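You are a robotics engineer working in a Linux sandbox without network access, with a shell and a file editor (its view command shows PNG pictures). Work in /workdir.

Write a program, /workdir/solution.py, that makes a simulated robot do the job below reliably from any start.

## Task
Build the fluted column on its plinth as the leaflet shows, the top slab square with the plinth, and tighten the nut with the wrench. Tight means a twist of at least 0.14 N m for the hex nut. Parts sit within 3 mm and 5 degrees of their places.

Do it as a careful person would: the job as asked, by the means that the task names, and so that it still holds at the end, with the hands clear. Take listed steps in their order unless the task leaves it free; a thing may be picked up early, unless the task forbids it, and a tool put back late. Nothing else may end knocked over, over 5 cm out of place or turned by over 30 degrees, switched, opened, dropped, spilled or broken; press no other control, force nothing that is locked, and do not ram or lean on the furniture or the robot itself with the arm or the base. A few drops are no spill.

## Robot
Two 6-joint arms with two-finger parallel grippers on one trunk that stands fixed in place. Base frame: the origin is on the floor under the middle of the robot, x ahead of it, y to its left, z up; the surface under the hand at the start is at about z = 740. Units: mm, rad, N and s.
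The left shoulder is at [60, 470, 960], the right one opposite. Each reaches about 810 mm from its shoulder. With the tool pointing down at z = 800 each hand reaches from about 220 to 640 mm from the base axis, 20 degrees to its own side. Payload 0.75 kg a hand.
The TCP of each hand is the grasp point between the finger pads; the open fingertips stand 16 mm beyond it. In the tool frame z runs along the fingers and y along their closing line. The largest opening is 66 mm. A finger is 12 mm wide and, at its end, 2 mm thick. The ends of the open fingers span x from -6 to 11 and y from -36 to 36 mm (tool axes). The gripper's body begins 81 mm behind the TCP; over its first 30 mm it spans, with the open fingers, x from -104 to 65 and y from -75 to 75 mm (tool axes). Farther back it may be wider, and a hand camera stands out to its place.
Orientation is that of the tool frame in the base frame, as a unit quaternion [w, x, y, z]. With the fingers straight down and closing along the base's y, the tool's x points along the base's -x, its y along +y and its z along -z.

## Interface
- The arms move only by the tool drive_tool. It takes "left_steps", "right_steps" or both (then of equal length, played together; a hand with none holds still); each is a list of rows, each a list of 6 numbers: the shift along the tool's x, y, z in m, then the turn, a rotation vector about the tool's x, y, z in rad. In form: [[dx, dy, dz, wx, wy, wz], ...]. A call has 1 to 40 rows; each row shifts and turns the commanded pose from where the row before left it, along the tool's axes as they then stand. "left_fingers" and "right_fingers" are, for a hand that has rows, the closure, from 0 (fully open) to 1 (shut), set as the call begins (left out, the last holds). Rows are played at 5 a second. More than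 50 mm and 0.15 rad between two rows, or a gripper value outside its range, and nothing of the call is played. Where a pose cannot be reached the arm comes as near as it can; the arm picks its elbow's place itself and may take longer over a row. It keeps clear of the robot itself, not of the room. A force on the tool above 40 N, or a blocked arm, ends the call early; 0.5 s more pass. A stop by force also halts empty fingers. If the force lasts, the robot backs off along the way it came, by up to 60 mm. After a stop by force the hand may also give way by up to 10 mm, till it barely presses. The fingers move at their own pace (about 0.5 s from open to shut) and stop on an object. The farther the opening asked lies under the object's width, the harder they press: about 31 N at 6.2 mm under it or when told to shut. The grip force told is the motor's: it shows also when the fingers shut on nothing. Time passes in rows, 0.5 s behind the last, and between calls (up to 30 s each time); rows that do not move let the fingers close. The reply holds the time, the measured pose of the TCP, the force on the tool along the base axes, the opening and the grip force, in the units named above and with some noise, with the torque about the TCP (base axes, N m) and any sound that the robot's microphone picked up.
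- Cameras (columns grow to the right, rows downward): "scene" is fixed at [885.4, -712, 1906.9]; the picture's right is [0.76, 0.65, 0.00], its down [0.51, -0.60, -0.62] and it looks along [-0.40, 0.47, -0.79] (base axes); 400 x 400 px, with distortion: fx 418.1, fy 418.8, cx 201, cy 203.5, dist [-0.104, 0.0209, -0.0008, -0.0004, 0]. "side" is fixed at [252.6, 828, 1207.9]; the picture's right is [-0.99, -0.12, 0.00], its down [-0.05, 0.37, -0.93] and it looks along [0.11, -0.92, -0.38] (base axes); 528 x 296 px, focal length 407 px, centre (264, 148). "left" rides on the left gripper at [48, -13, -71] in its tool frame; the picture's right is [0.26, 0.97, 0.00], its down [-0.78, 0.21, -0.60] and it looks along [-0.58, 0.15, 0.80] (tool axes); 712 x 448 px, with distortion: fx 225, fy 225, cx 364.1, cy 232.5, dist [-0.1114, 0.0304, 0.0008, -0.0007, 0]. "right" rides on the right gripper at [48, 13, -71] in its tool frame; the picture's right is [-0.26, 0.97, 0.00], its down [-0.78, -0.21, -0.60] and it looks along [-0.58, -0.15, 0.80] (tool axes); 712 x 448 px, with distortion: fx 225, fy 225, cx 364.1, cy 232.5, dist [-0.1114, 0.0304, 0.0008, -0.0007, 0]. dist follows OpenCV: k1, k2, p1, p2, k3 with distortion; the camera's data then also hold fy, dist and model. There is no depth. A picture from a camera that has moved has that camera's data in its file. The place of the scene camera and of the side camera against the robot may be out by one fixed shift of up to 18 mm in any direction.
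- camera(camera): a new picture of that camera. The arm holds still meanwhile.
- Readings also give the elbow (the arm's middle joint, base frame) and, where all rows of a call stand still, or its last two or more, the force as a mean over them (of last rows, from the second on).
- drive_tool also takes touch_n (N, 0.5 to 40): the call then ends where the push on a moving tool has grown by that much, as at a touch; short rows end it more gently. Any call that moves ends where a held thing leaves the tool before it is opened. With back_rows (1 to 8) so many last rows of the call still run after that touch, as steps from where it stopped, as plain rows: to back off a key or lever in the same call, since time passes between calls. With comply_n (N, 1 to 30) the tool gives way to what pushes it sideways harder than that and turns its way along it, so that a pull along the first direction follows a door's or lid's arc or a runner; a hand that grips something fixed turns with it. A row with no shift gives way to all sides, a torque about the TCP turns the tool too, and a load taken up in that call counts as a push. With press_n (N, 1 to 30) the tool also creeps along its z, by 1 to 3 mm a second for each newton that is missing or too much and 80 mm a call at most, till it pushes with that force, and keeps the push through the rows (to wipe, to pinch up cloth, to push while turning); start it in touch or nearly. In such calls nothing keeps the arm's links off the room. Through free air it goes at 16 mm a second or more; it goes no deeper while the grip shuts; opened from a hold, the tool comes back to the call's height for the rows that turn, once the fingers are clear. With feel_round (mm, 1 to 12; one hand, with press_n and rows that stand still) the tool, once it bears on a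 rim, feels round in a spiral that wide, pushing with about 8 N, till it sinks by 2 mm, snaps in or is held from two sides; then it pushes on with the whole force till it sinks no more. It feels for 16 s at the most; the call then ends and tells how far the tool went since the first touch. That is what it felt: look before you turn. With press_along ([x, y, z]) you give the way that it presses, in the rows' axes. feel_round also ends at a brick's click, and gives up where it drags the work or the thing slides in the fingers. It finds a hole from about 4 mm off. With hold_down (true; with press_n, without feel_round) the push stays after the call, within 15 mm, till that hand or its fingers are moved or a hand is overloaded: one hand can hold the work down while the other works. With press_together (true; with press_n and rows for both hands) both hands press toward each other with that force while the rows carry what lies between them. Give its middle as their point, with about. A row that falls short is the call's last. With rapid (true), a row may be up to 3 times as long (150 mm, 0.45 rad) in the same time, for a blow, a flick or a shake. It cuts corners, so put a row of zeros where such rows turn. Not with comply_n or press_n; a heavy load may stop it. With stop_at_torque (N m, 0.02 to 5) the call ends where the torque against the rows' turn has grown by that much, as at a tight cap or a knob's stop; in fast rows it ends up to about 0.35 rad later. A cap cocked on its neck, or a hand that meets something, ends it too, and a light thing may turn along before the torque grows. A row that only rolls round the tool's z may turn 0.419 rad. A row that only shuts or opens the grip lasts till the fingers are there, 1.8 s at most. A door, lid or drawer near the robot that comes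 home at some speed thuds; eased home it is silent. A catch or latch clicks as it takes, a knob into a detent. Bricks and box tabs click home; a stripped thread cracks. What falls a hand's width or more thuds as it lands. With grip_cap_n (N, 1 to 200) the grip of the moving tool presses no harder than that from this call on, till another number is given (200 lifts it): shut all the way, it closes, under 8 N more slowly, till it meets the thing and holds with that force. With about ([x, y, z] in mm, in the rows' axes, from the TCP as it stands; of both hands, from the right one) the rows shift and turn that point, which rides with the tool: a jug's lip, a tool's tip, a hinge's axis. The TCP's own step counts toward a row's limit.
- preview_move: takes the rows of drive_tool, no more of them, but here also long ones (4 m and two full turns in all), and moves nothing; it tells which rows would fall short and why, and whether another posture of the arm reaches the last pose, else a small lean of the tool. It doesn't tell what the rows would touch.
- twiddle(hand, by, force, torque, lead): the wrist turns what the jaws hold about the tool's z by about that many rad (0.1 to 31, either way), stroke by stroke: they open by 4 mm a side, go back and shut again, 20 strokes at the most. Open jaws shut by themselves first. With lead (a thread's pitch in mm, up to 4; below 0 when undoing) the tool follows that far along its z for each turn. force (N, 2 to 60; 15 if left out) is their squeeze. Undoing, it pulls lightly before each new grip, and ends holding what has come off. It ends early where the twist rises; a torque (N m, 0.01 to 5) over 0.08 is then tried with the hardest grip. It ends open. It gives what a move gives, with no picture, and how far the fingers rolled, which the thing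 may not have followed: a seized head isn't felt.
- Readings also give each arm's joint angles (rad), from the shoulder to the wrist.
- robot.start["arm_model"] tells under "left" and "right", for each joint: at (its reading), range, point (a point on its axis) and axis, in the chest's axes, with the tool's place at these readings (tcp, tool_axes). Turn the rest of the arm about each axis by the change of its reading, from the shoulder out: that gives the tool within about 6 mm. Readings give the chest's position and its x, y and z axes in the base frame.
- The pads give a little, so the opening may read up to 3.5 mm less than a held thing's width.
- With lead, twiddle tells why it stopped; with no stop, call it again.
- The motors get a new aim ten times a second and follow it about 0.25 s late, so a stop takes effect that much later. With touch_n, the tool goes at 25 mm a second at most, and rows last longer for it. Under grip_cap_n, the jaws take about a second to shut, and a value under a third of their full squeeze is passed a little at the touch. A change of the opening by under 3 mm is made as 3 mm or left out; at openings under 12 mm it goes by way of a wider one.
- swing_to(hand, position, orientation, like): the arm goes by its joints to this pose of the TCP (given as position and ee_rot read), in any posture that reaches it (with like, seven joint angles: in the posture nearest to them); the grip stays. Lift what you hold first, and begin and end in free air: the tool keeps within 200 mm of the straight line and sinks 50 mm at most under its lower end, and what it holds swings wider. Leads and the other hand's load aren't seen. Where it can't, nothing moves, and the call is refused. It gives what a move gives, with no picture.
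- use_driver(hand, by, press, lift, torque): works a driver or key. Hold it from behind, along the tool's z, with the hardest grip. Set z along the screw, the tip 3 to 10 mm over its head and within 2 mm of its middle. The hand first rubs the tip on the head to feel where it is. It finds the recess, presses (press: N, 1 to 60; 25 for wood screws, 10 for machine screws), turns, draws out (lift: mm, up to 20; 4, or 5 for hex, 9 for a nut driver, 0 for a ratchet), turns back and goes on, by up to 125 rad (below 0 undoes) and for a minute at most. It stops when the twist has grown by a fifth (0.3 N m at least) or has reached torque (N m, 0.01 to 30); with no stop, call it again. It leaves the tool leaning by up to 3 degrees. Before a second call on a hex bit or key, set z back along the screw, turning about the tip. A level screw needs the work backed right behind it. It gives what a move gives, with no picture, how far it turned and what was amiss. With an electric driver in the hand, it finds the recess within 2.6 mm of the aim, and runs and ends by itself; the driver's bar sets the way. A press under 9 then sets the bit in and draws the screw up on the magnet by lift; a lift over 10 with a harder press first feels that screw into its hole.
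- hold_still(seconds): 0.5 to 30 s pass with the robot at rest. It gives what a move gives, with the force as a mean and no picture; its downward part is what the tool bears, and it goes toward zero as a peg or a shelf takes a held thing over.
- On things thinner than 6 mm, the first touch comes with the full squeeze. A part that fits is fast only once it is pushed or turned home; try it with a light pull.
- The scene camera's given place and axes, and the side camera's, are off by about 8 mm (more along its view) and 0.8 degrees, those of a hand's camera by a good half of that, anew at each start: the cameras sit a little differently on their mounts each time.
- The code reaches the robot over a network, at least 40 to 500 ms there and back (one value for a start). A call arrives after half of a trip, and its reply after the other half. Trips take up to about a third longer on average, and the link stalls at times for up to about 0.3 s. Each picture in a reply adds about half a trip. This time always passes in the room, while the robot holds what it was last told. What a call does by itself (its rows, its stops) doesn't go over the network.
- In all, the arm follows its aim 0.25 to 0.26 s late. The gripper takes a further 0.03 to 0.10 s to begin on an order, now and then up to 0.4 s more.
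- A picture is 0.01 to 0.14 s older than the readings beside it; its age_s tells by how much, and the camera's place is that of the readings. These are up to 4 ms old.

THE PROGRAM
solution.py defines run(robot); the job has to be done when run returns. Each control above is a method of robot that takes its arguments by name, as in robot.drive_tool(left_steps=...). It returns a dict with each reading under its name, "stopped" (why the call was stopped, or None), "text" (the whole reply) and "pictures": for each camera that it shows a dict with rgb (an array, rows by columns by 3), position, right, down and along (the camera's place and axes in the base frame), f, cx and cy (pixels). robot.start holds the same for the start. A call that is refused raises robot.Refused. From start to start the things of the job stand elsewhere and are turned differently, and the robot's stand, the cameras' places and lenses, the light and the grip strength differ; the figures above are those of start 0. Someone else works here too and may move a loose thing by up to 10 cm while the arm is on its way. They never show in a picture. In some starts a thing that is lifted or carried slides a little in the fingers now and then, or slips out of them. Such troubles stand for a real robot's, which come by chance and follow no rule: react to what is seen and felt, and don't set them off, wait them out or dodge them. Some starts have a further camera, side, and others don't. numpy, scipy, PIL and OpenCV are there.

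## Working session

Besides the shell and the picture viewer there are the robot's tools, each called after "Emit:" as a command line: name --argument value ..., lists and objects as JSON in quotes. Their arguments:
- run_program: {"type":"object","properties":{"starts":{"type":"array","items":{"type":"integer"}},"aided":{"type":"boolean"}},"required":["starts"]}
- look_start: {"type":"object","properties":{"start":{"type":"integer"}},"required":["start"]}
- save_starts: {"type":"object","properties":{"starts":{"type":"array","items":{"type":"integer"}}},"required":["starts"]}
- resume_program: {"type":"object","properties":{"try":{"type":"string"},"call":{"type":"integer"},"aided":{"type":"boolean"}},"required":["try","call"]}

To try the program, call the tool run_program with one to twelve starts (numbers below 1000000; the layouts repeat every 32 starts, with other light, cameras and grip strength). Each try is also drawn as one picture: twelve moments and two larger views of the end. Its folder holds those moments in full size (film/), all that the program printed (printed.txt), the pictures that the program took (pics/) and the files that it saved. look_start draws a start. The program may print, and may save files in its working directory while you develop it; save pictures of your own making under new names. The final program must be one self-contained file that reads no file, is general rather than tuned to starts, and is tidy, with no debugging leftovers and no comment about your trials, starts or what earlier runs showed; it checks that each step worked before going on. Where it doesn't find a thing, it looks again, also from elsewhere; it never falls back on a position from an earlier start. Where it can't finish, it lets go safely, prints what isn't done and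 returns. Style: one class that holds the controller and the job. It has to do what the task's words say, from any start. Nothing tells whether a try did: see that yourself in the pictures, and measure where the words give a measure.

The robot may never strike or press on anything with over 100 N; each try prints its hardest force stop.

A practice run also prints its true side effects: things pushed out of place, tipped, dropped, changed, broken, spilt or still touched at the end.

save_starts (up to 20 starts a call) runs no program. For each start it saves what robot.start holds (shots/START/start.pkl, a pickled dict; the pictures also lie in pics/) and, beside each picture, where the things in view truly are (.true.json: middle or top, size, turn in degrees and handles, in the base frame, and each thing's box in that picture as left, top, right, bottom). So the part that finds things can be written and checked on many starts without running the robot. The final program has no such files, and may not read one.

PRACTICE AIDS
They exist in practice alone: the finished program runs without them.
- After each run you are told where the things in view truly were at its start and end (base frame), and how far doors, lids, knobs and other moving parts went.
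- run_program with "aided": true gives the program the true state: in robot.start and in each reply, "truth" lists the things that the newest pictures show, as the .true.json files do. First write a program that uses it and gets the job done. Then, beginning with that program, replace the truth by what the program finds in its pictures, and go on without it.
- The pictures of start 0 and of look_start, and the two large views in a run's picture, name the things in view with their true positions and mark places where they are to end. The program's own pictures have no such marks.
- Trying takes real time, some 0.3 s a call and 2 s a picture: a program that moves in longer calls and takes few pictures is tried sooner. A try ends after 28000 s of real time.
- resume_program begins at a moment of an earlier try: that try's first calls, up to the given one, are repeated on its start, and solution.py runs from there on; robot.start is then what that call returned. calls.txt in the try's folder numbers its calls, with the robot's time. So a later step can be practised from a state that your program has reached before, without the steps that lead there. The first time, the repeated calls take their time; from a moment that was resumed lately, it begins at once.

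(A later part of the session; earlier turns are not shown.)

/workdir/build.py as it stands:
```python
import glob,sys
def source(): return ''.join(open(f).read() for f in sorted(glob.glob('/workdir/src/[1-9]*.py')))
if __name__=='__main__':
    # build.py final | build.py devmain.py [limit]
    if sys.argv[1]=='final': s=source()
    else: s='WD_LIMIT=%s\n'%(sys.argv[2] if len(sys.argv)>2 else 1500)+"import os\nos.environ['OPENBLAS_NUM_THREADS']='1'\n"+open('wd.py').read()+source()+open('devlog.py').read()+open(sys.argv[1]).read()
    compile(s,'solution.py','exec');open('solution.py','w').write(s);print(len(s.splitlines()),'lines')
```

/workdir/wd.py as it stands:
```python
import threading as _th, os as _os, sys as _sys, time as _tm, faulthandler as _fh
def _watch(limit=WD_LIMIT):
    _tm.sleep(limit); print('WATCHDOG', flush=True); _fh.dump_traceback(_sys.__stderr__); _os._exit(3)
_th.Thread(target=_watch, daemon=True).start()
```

View /workdir/v/a.png

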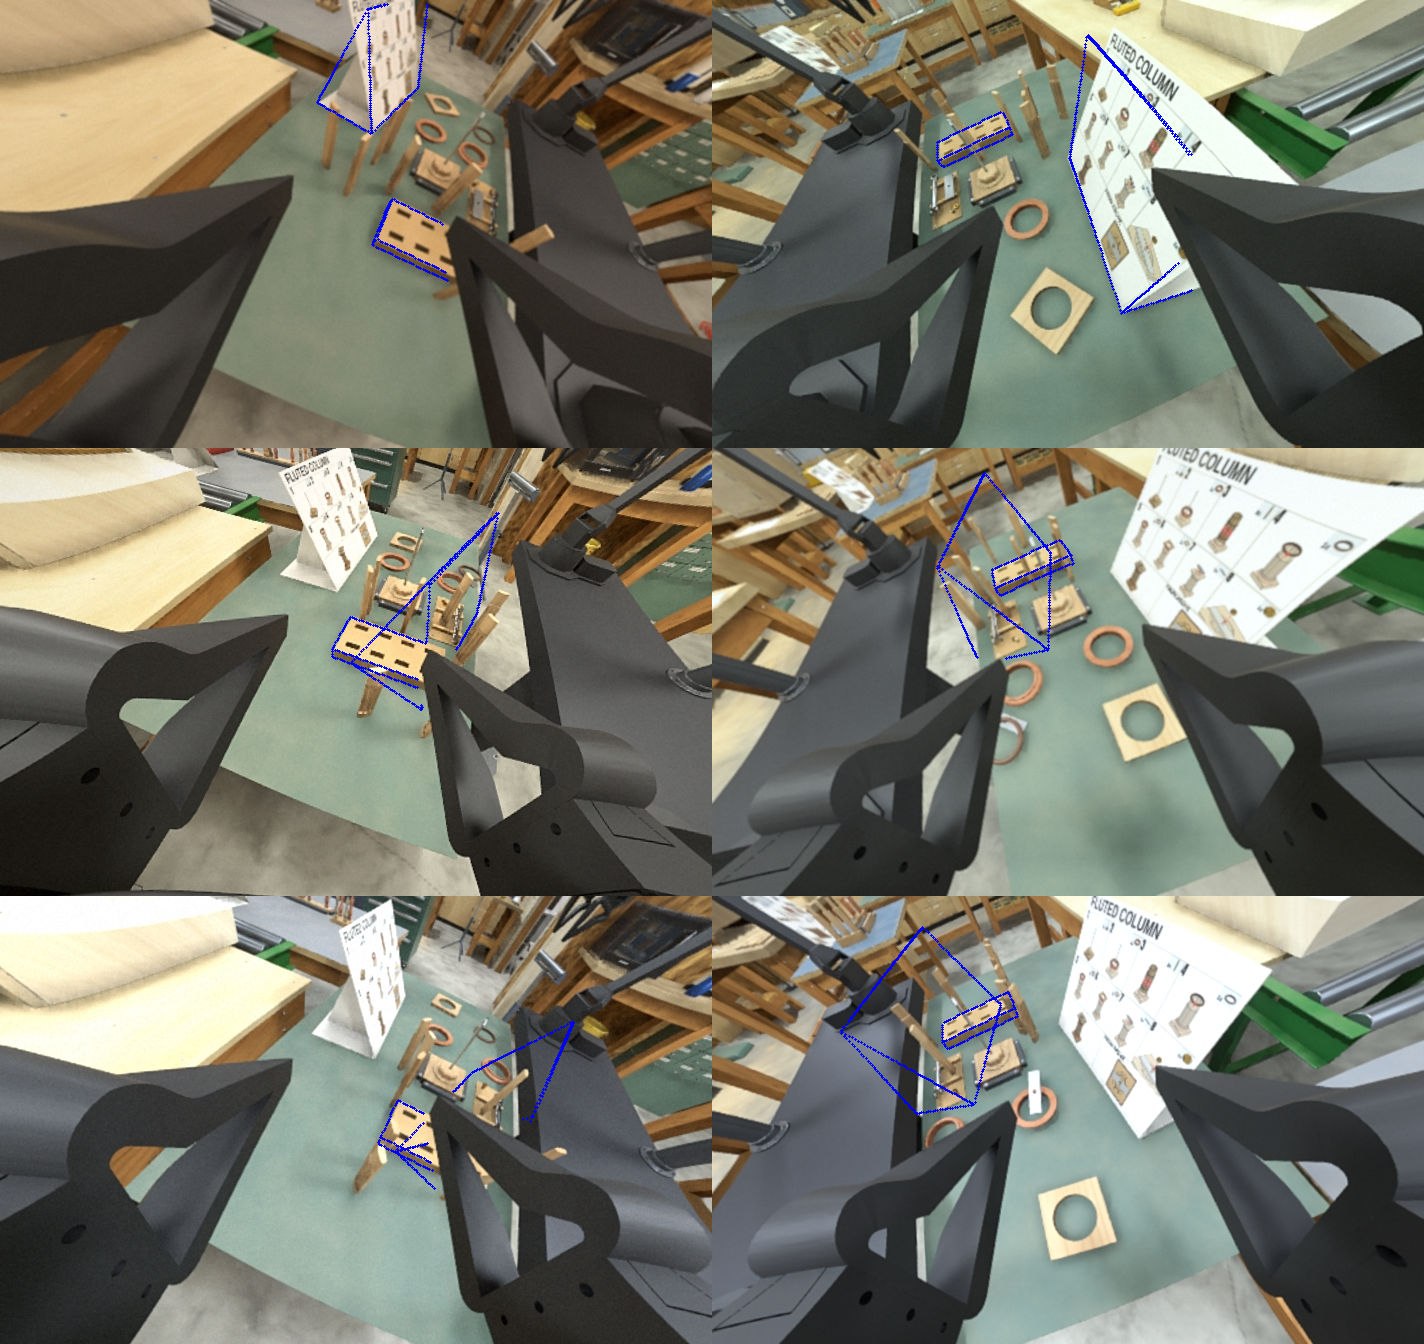

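```bash
cd /workdir; ls; wc -l src/*.py devlog.py dev.py mock.py build.py wd.py
```

```text
E52.pkl
build.py
dev.py
devlog.py
errfit.py
lib0.py
mock.py
o1.txt
o2.txt
pics
plan1.pkl
plan1.py
runs
sfm.py
shots
solution.py
src
src_011
start0
t1.py
t10.py
t11.py
t12.py
t13.py
t14.py
t15.py
t16.py
t17.py
t18.py
t19.py
t2.py
t20.py
t21.py
t22.py
t23.py
t24.py
t25.py
t26.py
t27.py
t28.py
t29.py
t3.py
t30.py
t31.py
t32.py
t33.py
t34.py
t35.py
t36.py
t37.py
t38.py
t39.py
t4.py
t40.py
t41.py
t42.py
t43.py
t44.py
t45.py
t46.py
t47.py
t48.py
t49.py
t5.py
t50.py
t51.py
t52.py
t6.py
t7.py
t8.py
t9.py
up.py
v
views6.pkl
wd.py
x10.py
x11.py
x12.py
x7.py
x8.py
x9.py
   296 src/10_geom.py
    39 src/15_hand.py
   203 src/20_plan.py
   211 src/25_mesh.py
   122 src/30_parts.py
   103 src/40_find.py
   353 src/50_ctrl.py
    83 src/55_stock.py
   254 src/60_carry.py
   221 src/70_job.py
   125 devlog.py
    63 dev.py
    48 mock.py
     7 build.py
     4 wd.py
  2132 total
```

```bash
cd /workdir; cat src/10_geom.py src/15_hand.py
```

```text
"""Builds the fluted column and tightens its nut.  Units: mm, rad, N; poses are 4 x 4 matrices."""
import functools
import itertools
from types import SimpleNamespace as Record

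import cv2
import numpy as np
from scipy import ndimage
from scipy.optimize import linear_sum_assignment
from scipy.spatial.transform import Rotation

cv2.setNumThreads(1)
deg = np.radians
UP = np.array([0.0, 0.0, 1.0])
SIDE = {"left": 1, "right": -1}
OTHER = {"left": "right", "right": "left"}
TABLE = 740.0


# ---------------------------------------------------------------- poses

def unit(v):
    v = np.asarray(v, float)
    return v / (np.linalg.norm(v, axis=-1, keepdims=True) + 1e-12)


def wrap(angle, period=2 * np.pi):
    return (angle + period / 2) % period - period / 2


def shift(x=0.0, y=0.0, z=0.0):
    T = np.eye(4)
    T[:3, 3] = x, y, z
    return T


def turn(axis, angle):
    T = np.eye(4)
    i, j = (axis + 1) % 3, (axis + 2) % 3
    T[i, i] = T[j, j] = np.cos(angle)
    T[j, i] = np.sin(angle)
    T[i, j] = -T[j, i]
    return T


def rot_x(angle):
    return turn(0, angle)


def rot_y(angle):
    return turn(1, angle)


def rot_z(angle):
    return turn(2, angle)


def frame(origin, z, y):
    """The pose at origin with this z axis and a y axis as near to y as may be."""
    T = shift(*origin)
    T[:3, 2] = unit(z)
    T[:3, 0] = unit(np.cross(y, z))
    T[:3, 1] = np.cross(T[:3, 2], T[:3, 0])
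    return T


def inv(T):
    out = np.eye(4)
    out[:3, :3] = T[:3, :3].T
    out[:3, 3] = -T[:3, :3].T @ T[:3, 3]
    return out


def apply(T, points):
    return np.asarray(points) @ T[:3, :3].T + T[:3, 3]


def twist_pose(six):
    T = shift(*six[:3])
    T[:3, :3] = cv2.Rodrigues(np.array(six[3:], float))[0]
    return T


def pose_twist(T):
    return np.r_[T[:3, 3], Rotation.from_matrix(T[:3, :3]).as_rotvec()]


def between(A, B, share):
    return A @ twist_pose(pose_twist(inv(A) @ B) * share)


def gap(A, B):
    """Distance and angle between two poses."""
    six = pose_twist(inv(A) @ B)
    return np.linalg.norm(six[:3]), np.linalg.norm(six[3:])


def heading(T):
    return np.arctan2(T[1, 0], T[0, 0])


DOWN = rot_y(np.pi)


# ---------------------------------------------------------------- the arms

UPPER_ARM, ELBOW_OFFSET, FOREARM, HAND = 300.0, 59.55, 300.0, 199.7
JOINT_LOW = np.array([-3.054, -1.815, 0.035, -3.054, -1.833, -3.054])
JOINT_HIGH = np.array([3.054, 1.222, 3.107, 3.054, 2.199, 3.054])
JOINT_LEVERS = np.array([600.0, 550, 400, 220, 250, 110])
MOST_FOLDED = 3.2
SHOULDER = {hand: np.array([60.0, 470.0 * s, 960.0]) for hand, s in SIDE.items()}
MOUNT = {hand: shift(48.1, -12.7 * s, -70.9) @ rot_z(deg(165.17) * s) @ rot_y(deg(36.63)) @ rot_z(-np.pi / 2)
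         for hand, s in SIDE.items()}


def arm_frames(hand, q):
    """The frames behind each of the six joints; the last is the tool's."""
    s = SIDE[hand]
    waist = shift(*SHOULDER[hand]) @ rot_z(-s * q[0])
    upper = waist @ rot_y(q[1])
    elbow = upper @ shift(ELBOW_OFFSET, 0, UPPER_ARM) @ rot_y(q[2])
    roll = elbow @ shift(z=FOREARM) @ rot_z(-s * q[3])
    wrist = roll @ rot_y(q[4])
    return waist, upper, elbow, roll, wrist, wrist @ rot_z(-s * q[5]) @ shift(z=HAND)


def forward(hand, q):
    return arm_frames(hand, q)[5]


def jacobian(hand, q):
    """Shift of the TCP and turn of the tool (base axes) for each radian of each joint."""
    frames = np.array(arm_frames(hand, q))
    axes = frames[np.arange(6), :3, [2, 1, 1, 2, 1, 2]] * np.array([-SIDE[hand], 1, 1, -SIDE[hand], 1, -SIDE[hand]])[:, None]
    return np.vstack([np.cross(axes, frames[5, :3, 3] - frames[:, :3, 3]).T, axes.T])


def turns(axis, angles):
    R = np.zeros((len(angles), 3, 3))
    i, j = (axis + 1) % 3, (axis + 2) % 3
    R[:, axis, axis] = 1
    R[:, i, i] = R[:, j, j] = np.cos(angles)
    R[:, j, i] = np.sin(angles)
    R[:, i, j] = -R[:, j, i]
    return R


def inverse(hand, poses):
    """Joint angles (elbow up, wrist bent forward) for one tool pose or a stack of them; NaN where too far."""
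    s, T = SIDE[hand], np.reshape(poses, (-1, 4, 4))
    x, y, z = (T[:, :3, 3] - HAND * T[:, :3, 2] - SHOULDER[hand]).T
    link, lean = np.hypot(ELBOW_OFFSET, UPPER_ARM), np.arctan2(ELBOW_OFFSET, UPPER_ARM)
    cosine = (x * x + y * y + z * z - link ** 2 - FOREARM ** 2) / (2 * link * FOREARM)
    bend = np.arccos(np.where(np.abs(cosine) <= 1, cosine, np.nan))
    q1, q3 = -s * np.arctan2(y, x), bend + lean
    q2 = np.arctan2(np.hypot(x, y), z) - np.arctan2(FOREARM * np.sin(bend), link + FOREARM * cosine) - lean
    M = turns(1, -q2 - q3) @ turns(2, s * q1) @ T[:, :3, :3]
    Q = np.c_[q1, q2, q3, -s * np.arctan2(M[:, 1, 2], M[:, 0, 2]), np.arccos(np.clip(M[:, 2, 2], -1, 1)),
              -s * np.arctan2(M[:, 2, 1], -M[:, 2, 0])]
    return Q.reshape(np.shape(poses)[:-2] + (6,))


def ease(Q):
    """How far (rad) the arm is from its limits, from being stretched or folded up, and from a straight wrist."""
    spare = np.minimum(Q - JOINT_LOW, JOINT_HIGH - Q).min(-1) - 0.05
    posture = np.minimum(np.minimum(Q[..., 2] - 0.36, MOST_FOLDED - Q[..., 2] + Q[..., 1]), Q[..., 4] - 0.17)
    return np.nan_to_num(np.minimum(spare, posture), nan=-1.0)


def ease_along(Q):
    """The least ease along ways of joint angles (last but one axis); -1 where the wrist would have to jump."""
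    jump = np.nan_to_num(np.abs(np.diff(Q, axis=-2))).max((-1, -2), initial=0)
    return np.where(jump > 0.9, -1.0, ease(Q).min(-1))


# ---------------------------------------------------------------- the hand cameras

class View:
    """A hand camera's picture, with both arms' motor angles and openings at that time."""

    def __init__(self, hand, picture, joints, widths, errors):
        self.hand, self.joints, self.widths = hand, joints, widths
        self.rgb = np.ascontiguousarray(picture["rgb"][:, :, :3])
        self.focal = np.array([picture["f"], picture.get("fy", picture["f"])], float)
        self.centre = np.array([picture["cx"], picture["cy"]], float) - 0.5
        self.dist = np.array(picture.get("dist", np.zeros(5)), float)
        self.adopt(errors)

    def adopt(self, errors):
        """Works out where the tools and the camera were, and which pixels the own fingers leave clear."""
        self.tools = {hand: forward(hand, self.joints[hand] + errors[hand][:6]) for hand in SIDE}
        self.pose = self.camera_pose(errors[self.hand])
        self.eye = self.pose[:3, 3]
        covered = np.zeros(self.rgb.shape[:2], np.uint8)
        for side in (-1, 1):
            corners = np.array(finger_sections(self.widths[self.hand], side))
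            points = apply(self.tools[self.hand], np.linspace(corners[:-1], corners[1:], 8).reshape(-1, 3))
            pixels = self.project(points[(points - self.eye) @ self.pose[:3, 2] > 2])
            cv2.fillConvexPoly(covered, cv2.convexHull(np.clip(pixels, -3000, 3000).astype(np.int32)), 1)
        rim = 9 if errors[self.hand].any() else 45
        self.clear = cv2.dilate(covered, np.ones((rim, rim), np.uint8)) == 0

    def move(self, T):
        """Takes the camera and its hand to have stood elsewhere."""
        self.pose, self.tools[self.hand] = T @ self.pose, T @ self.tools[self.hand]
        self.eye = self.pose[:3, 3]

    def tones(self):
        """Brightness and two colour differences, on a scale on which light and shade count alike."""
        r, g, b = np.log(cv2.GaussianBlur(self.rgb.astype(np.float32), (0, 0), 0.6) + 25).transpose(2, 0, 1)
        return np.dstack([(r + g + b) / 3, 1.6 * (r - g), 0.8 * (g - b)])

    def camera_pose(self, errors):
        """The camera's pose, given six offsets of the joints and six of the camera on its mount."""
        return forward(self.hand, self.joints[self.hand] + errors[:6]) @ MOUNT[self.hand] @ twist_pose(errors[6:])

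    def project(self, points):
        """Pixels of points in the base frame; far outside the picture for what lies behind or beside it."""
        local = (points - self.eye) @ self.pose[:3, :3]
        depth = np.maximum(local[..., 2], 1e-3)
        x, y = local[..., 0] / depth, local[..., 1] / depth
        r2 = np.minimum(x * x + y * y, 6.0)
        k1, k2, p1, p2, k3 = self.dist
        radial = 1 + r2 * (k1 + r2 * (k2 + r2 * k3))
        x, y = np.clip(x, -20, 20), np.clip(y, -20, 20)
        return np.stack([x * radial + 2 * p1 * x * y + p2 * (r2 + 2 * x * x),
                         y * radial + p1 * (r2 + 2 * y * y) + 2 * p2 * x * y], -1) * self.focal + self.centre

    def bearings(self, pixels):
        """Unit rays through pixels, in the camera's axes."""
        flat = (np.asarray(pixels, float).reshape(-1, 1, 2) - self.centre) / self.focal
        ideal = cv2.undistortPointsIter(flat, np.eye(3), self.dist, None, None, (3, 30, 1e-8))[:, 0]
        return unit(np.c_[ideal, np.ones(len(ideal))])

    def rays(self, pixels):
        return self.bearings(pixels) @ self.pose[:3, :3].T

    def shows(self, pixels, margin=0):
        """Which pixels lie in the picture and clear of the fingers."""
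        height, width = self.clear.shape
        u, v = np.moveaxis(np.round(pixels).astype(int), -1, 0)
        inside = (u >= margin) & (u < width - margin) & (v >= margin) & (v < height - margin)
        return inside & self.clear[np.clip(v, 0, height - 1), np.clip(u, 0, width - 1)]


ERROR_PRIOR = np.r_[deg([0.6, 0.6, 0.6, 2.0, 2.0, 3.0]), 4.0, 4.0, 4.0, deg([0.45, 0.45, 0.45])]


def match_features(views):
    """Pairs of rays (camera axes) on the same feature in two views: first view, second view, ray, ray."""
    sift = cv2.SIFT_create(1300, contrastThreshold=0.015)
    features = []
    for view in views:
        points, codes = sift.detectAndCompute(cv2.cvtColor(view.rgb, cv2.COLOR_RGB2GRAY), view.clear.astype(np.uint8))
        if codes is None or len(codes) < 10:
            features.append(None)
            continue
        pixels = np.array([p.pt for p in points]) - 0.25
        features.append((view.bearings(pixels), np.sqrt(codes / codes.sum(1, keepdims=True))))
    pairs = []
    for (i, a), (j, b) in itertools.combinations(enumerate(features), 2):
        if a is None or b is None or views[i].pose[:3, 2] @ views[j].pose[:3, 2] < 0.2:
            continue
        likeness = a[1] @ b[1].T
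        best = likeness.argmax(1)
        two = 1 - np.partition(likeness, -2, axis=1)[:, -2:]
        keep = np.nonzero((two[:, 1] < 0.6 * two[:, 0]) & (likeness.argmax(0)[best] == np.arange(len(best))))[0]
        pairs.append((np.full(len(keep), i), np.full(len(keep), j), a[0][keep], b[0][best[keep]]))
    return [np.concatenate(column) for column in zip(*pairs)]


def calibrate_arms(views):
    """Finds both arms' joint offsets and camera mounts, such that rays on the same feature meet."""
    first, second, ray_a, ray_b = match_features(views)
    owner = np.array([list(SIDE).index(view.hand) for view in views])
    prior = np.tile(ERROR_PRIOR, 2)

    def misses(errors):
        poses = np.array([view.camera_pose(errors.reshape(2, 12)[k]) for view, k in zip(views, owner)])
        a = np.einsum("nij,nj->ni", poses[first, :3, :3], ray_a)
        b = np.einsum("nij,nj->ni", poses[second, :3, :3], ray_b)
        base = unit(poses[second, :3, 3] - poses[first, :3, 3])
        normal_a, normal_b = np.cross(base, a), np.cross(base, b)
        return 225 * (normal_a * b).sum(1) / np.sqrt((normal_a ** 2).sum(1) + (normal_b ** 2).sum(1) + 0.01)

    errors = np.zeros(24)
    for step, scale in enumerate(np.r_[np.geomspace(12, 0.5, 14), [0.5] * 6]):
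        miss = misses(errors)
        if step % 4 == 0:
            slope = np.array([(misses(errors + 1e-3 * row) - miss) / 1e-3 for row in np.diag(prior)]).T
        weight = 1 / (1 + (miss / scale) ** 2) ** 2 / scale ** 2 / 4
        normal = slope.T @ (slope * weight[:, None]) + np.eye(24)
        errors -= prior * np.linalg.solve(normal, slope.T @ (weight * miss) + errors / prior)
    return dict(zip(SIDE, errors.reshape(2, 12))), int((np.abs(misses(errors)) < 0.7).sum())


# ---------------------------------------------------------------- the gripper's shape

OPEN = 66.0
TIP = np.array([3.3, 0.0, 16.0])
TIP_HALF = 5.8
# Sections of a finger: z, least and greatest x, inner and outer y beyond half the opening.
FINGER = np.array([(-75, -24, 24, 7.5, 27), (-55, -27, 29, 7.5, 27), (-45, -24, 29, 6.3, 25), (-33, -20.5, 21, 5, 22),
                   (16, -2.5, 9.1, 0.2, 1.6)])


def finger_sections(width, side):
    sections = []
    for z, x0, x1, inner, outer in FINGER:
        y0, y1 = sorted((side * (width / 2 + inner), side * (width / 2 + outer)))
        sections.append([(x0, y0, z), (x1, y0, z), (x1, y1, z), (x0, y1, z)])
    return sections


def finger_balls():
    balls = []
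    for z, count in (15, 3), (10, 3), (2, 3), (-7, 3), (-19, 3), (-35, 3), (-58, 3):
        x0, x1, inner, outer = (np.interp(z, FINGER[:, 0], column) for column in FINGER.T[1:])
        radius = (outer - inner) * 0.58
        balls += [(x, (inner + outer) / 2, z, radius) for x in np.linspace(x0 + 0.8 * radius, x1 - 0.8 * radius, count)]
    return np.array(balls)


FINGER_BALLS = finger_balls()
BODY_BALLS = np.array([(x, y, -93, 22) for x in (-11, 11) for y in (-60, -30, 0, 30, 60)]
                      + [(0, y, -128, 38) for y in (-20, 20)] + [(0, 0, -165, 40), (50, -13, -78, 15),
                                                                 (-48, 0, -122, 30), (-82, 0, -118, 34)], float)


def hand_balls(hand, width):
    """Balls (x, y, z and radius, in tool axes) that cover the gripper at this opening."""
    finger = FINGER_BALLS + [0, width / 2, 0, 0]
    return np.vstack([finger, finger * [1, -1, 1, 1], BODY_BALLS * [1, SIDE[hand], 1, 1]])
```

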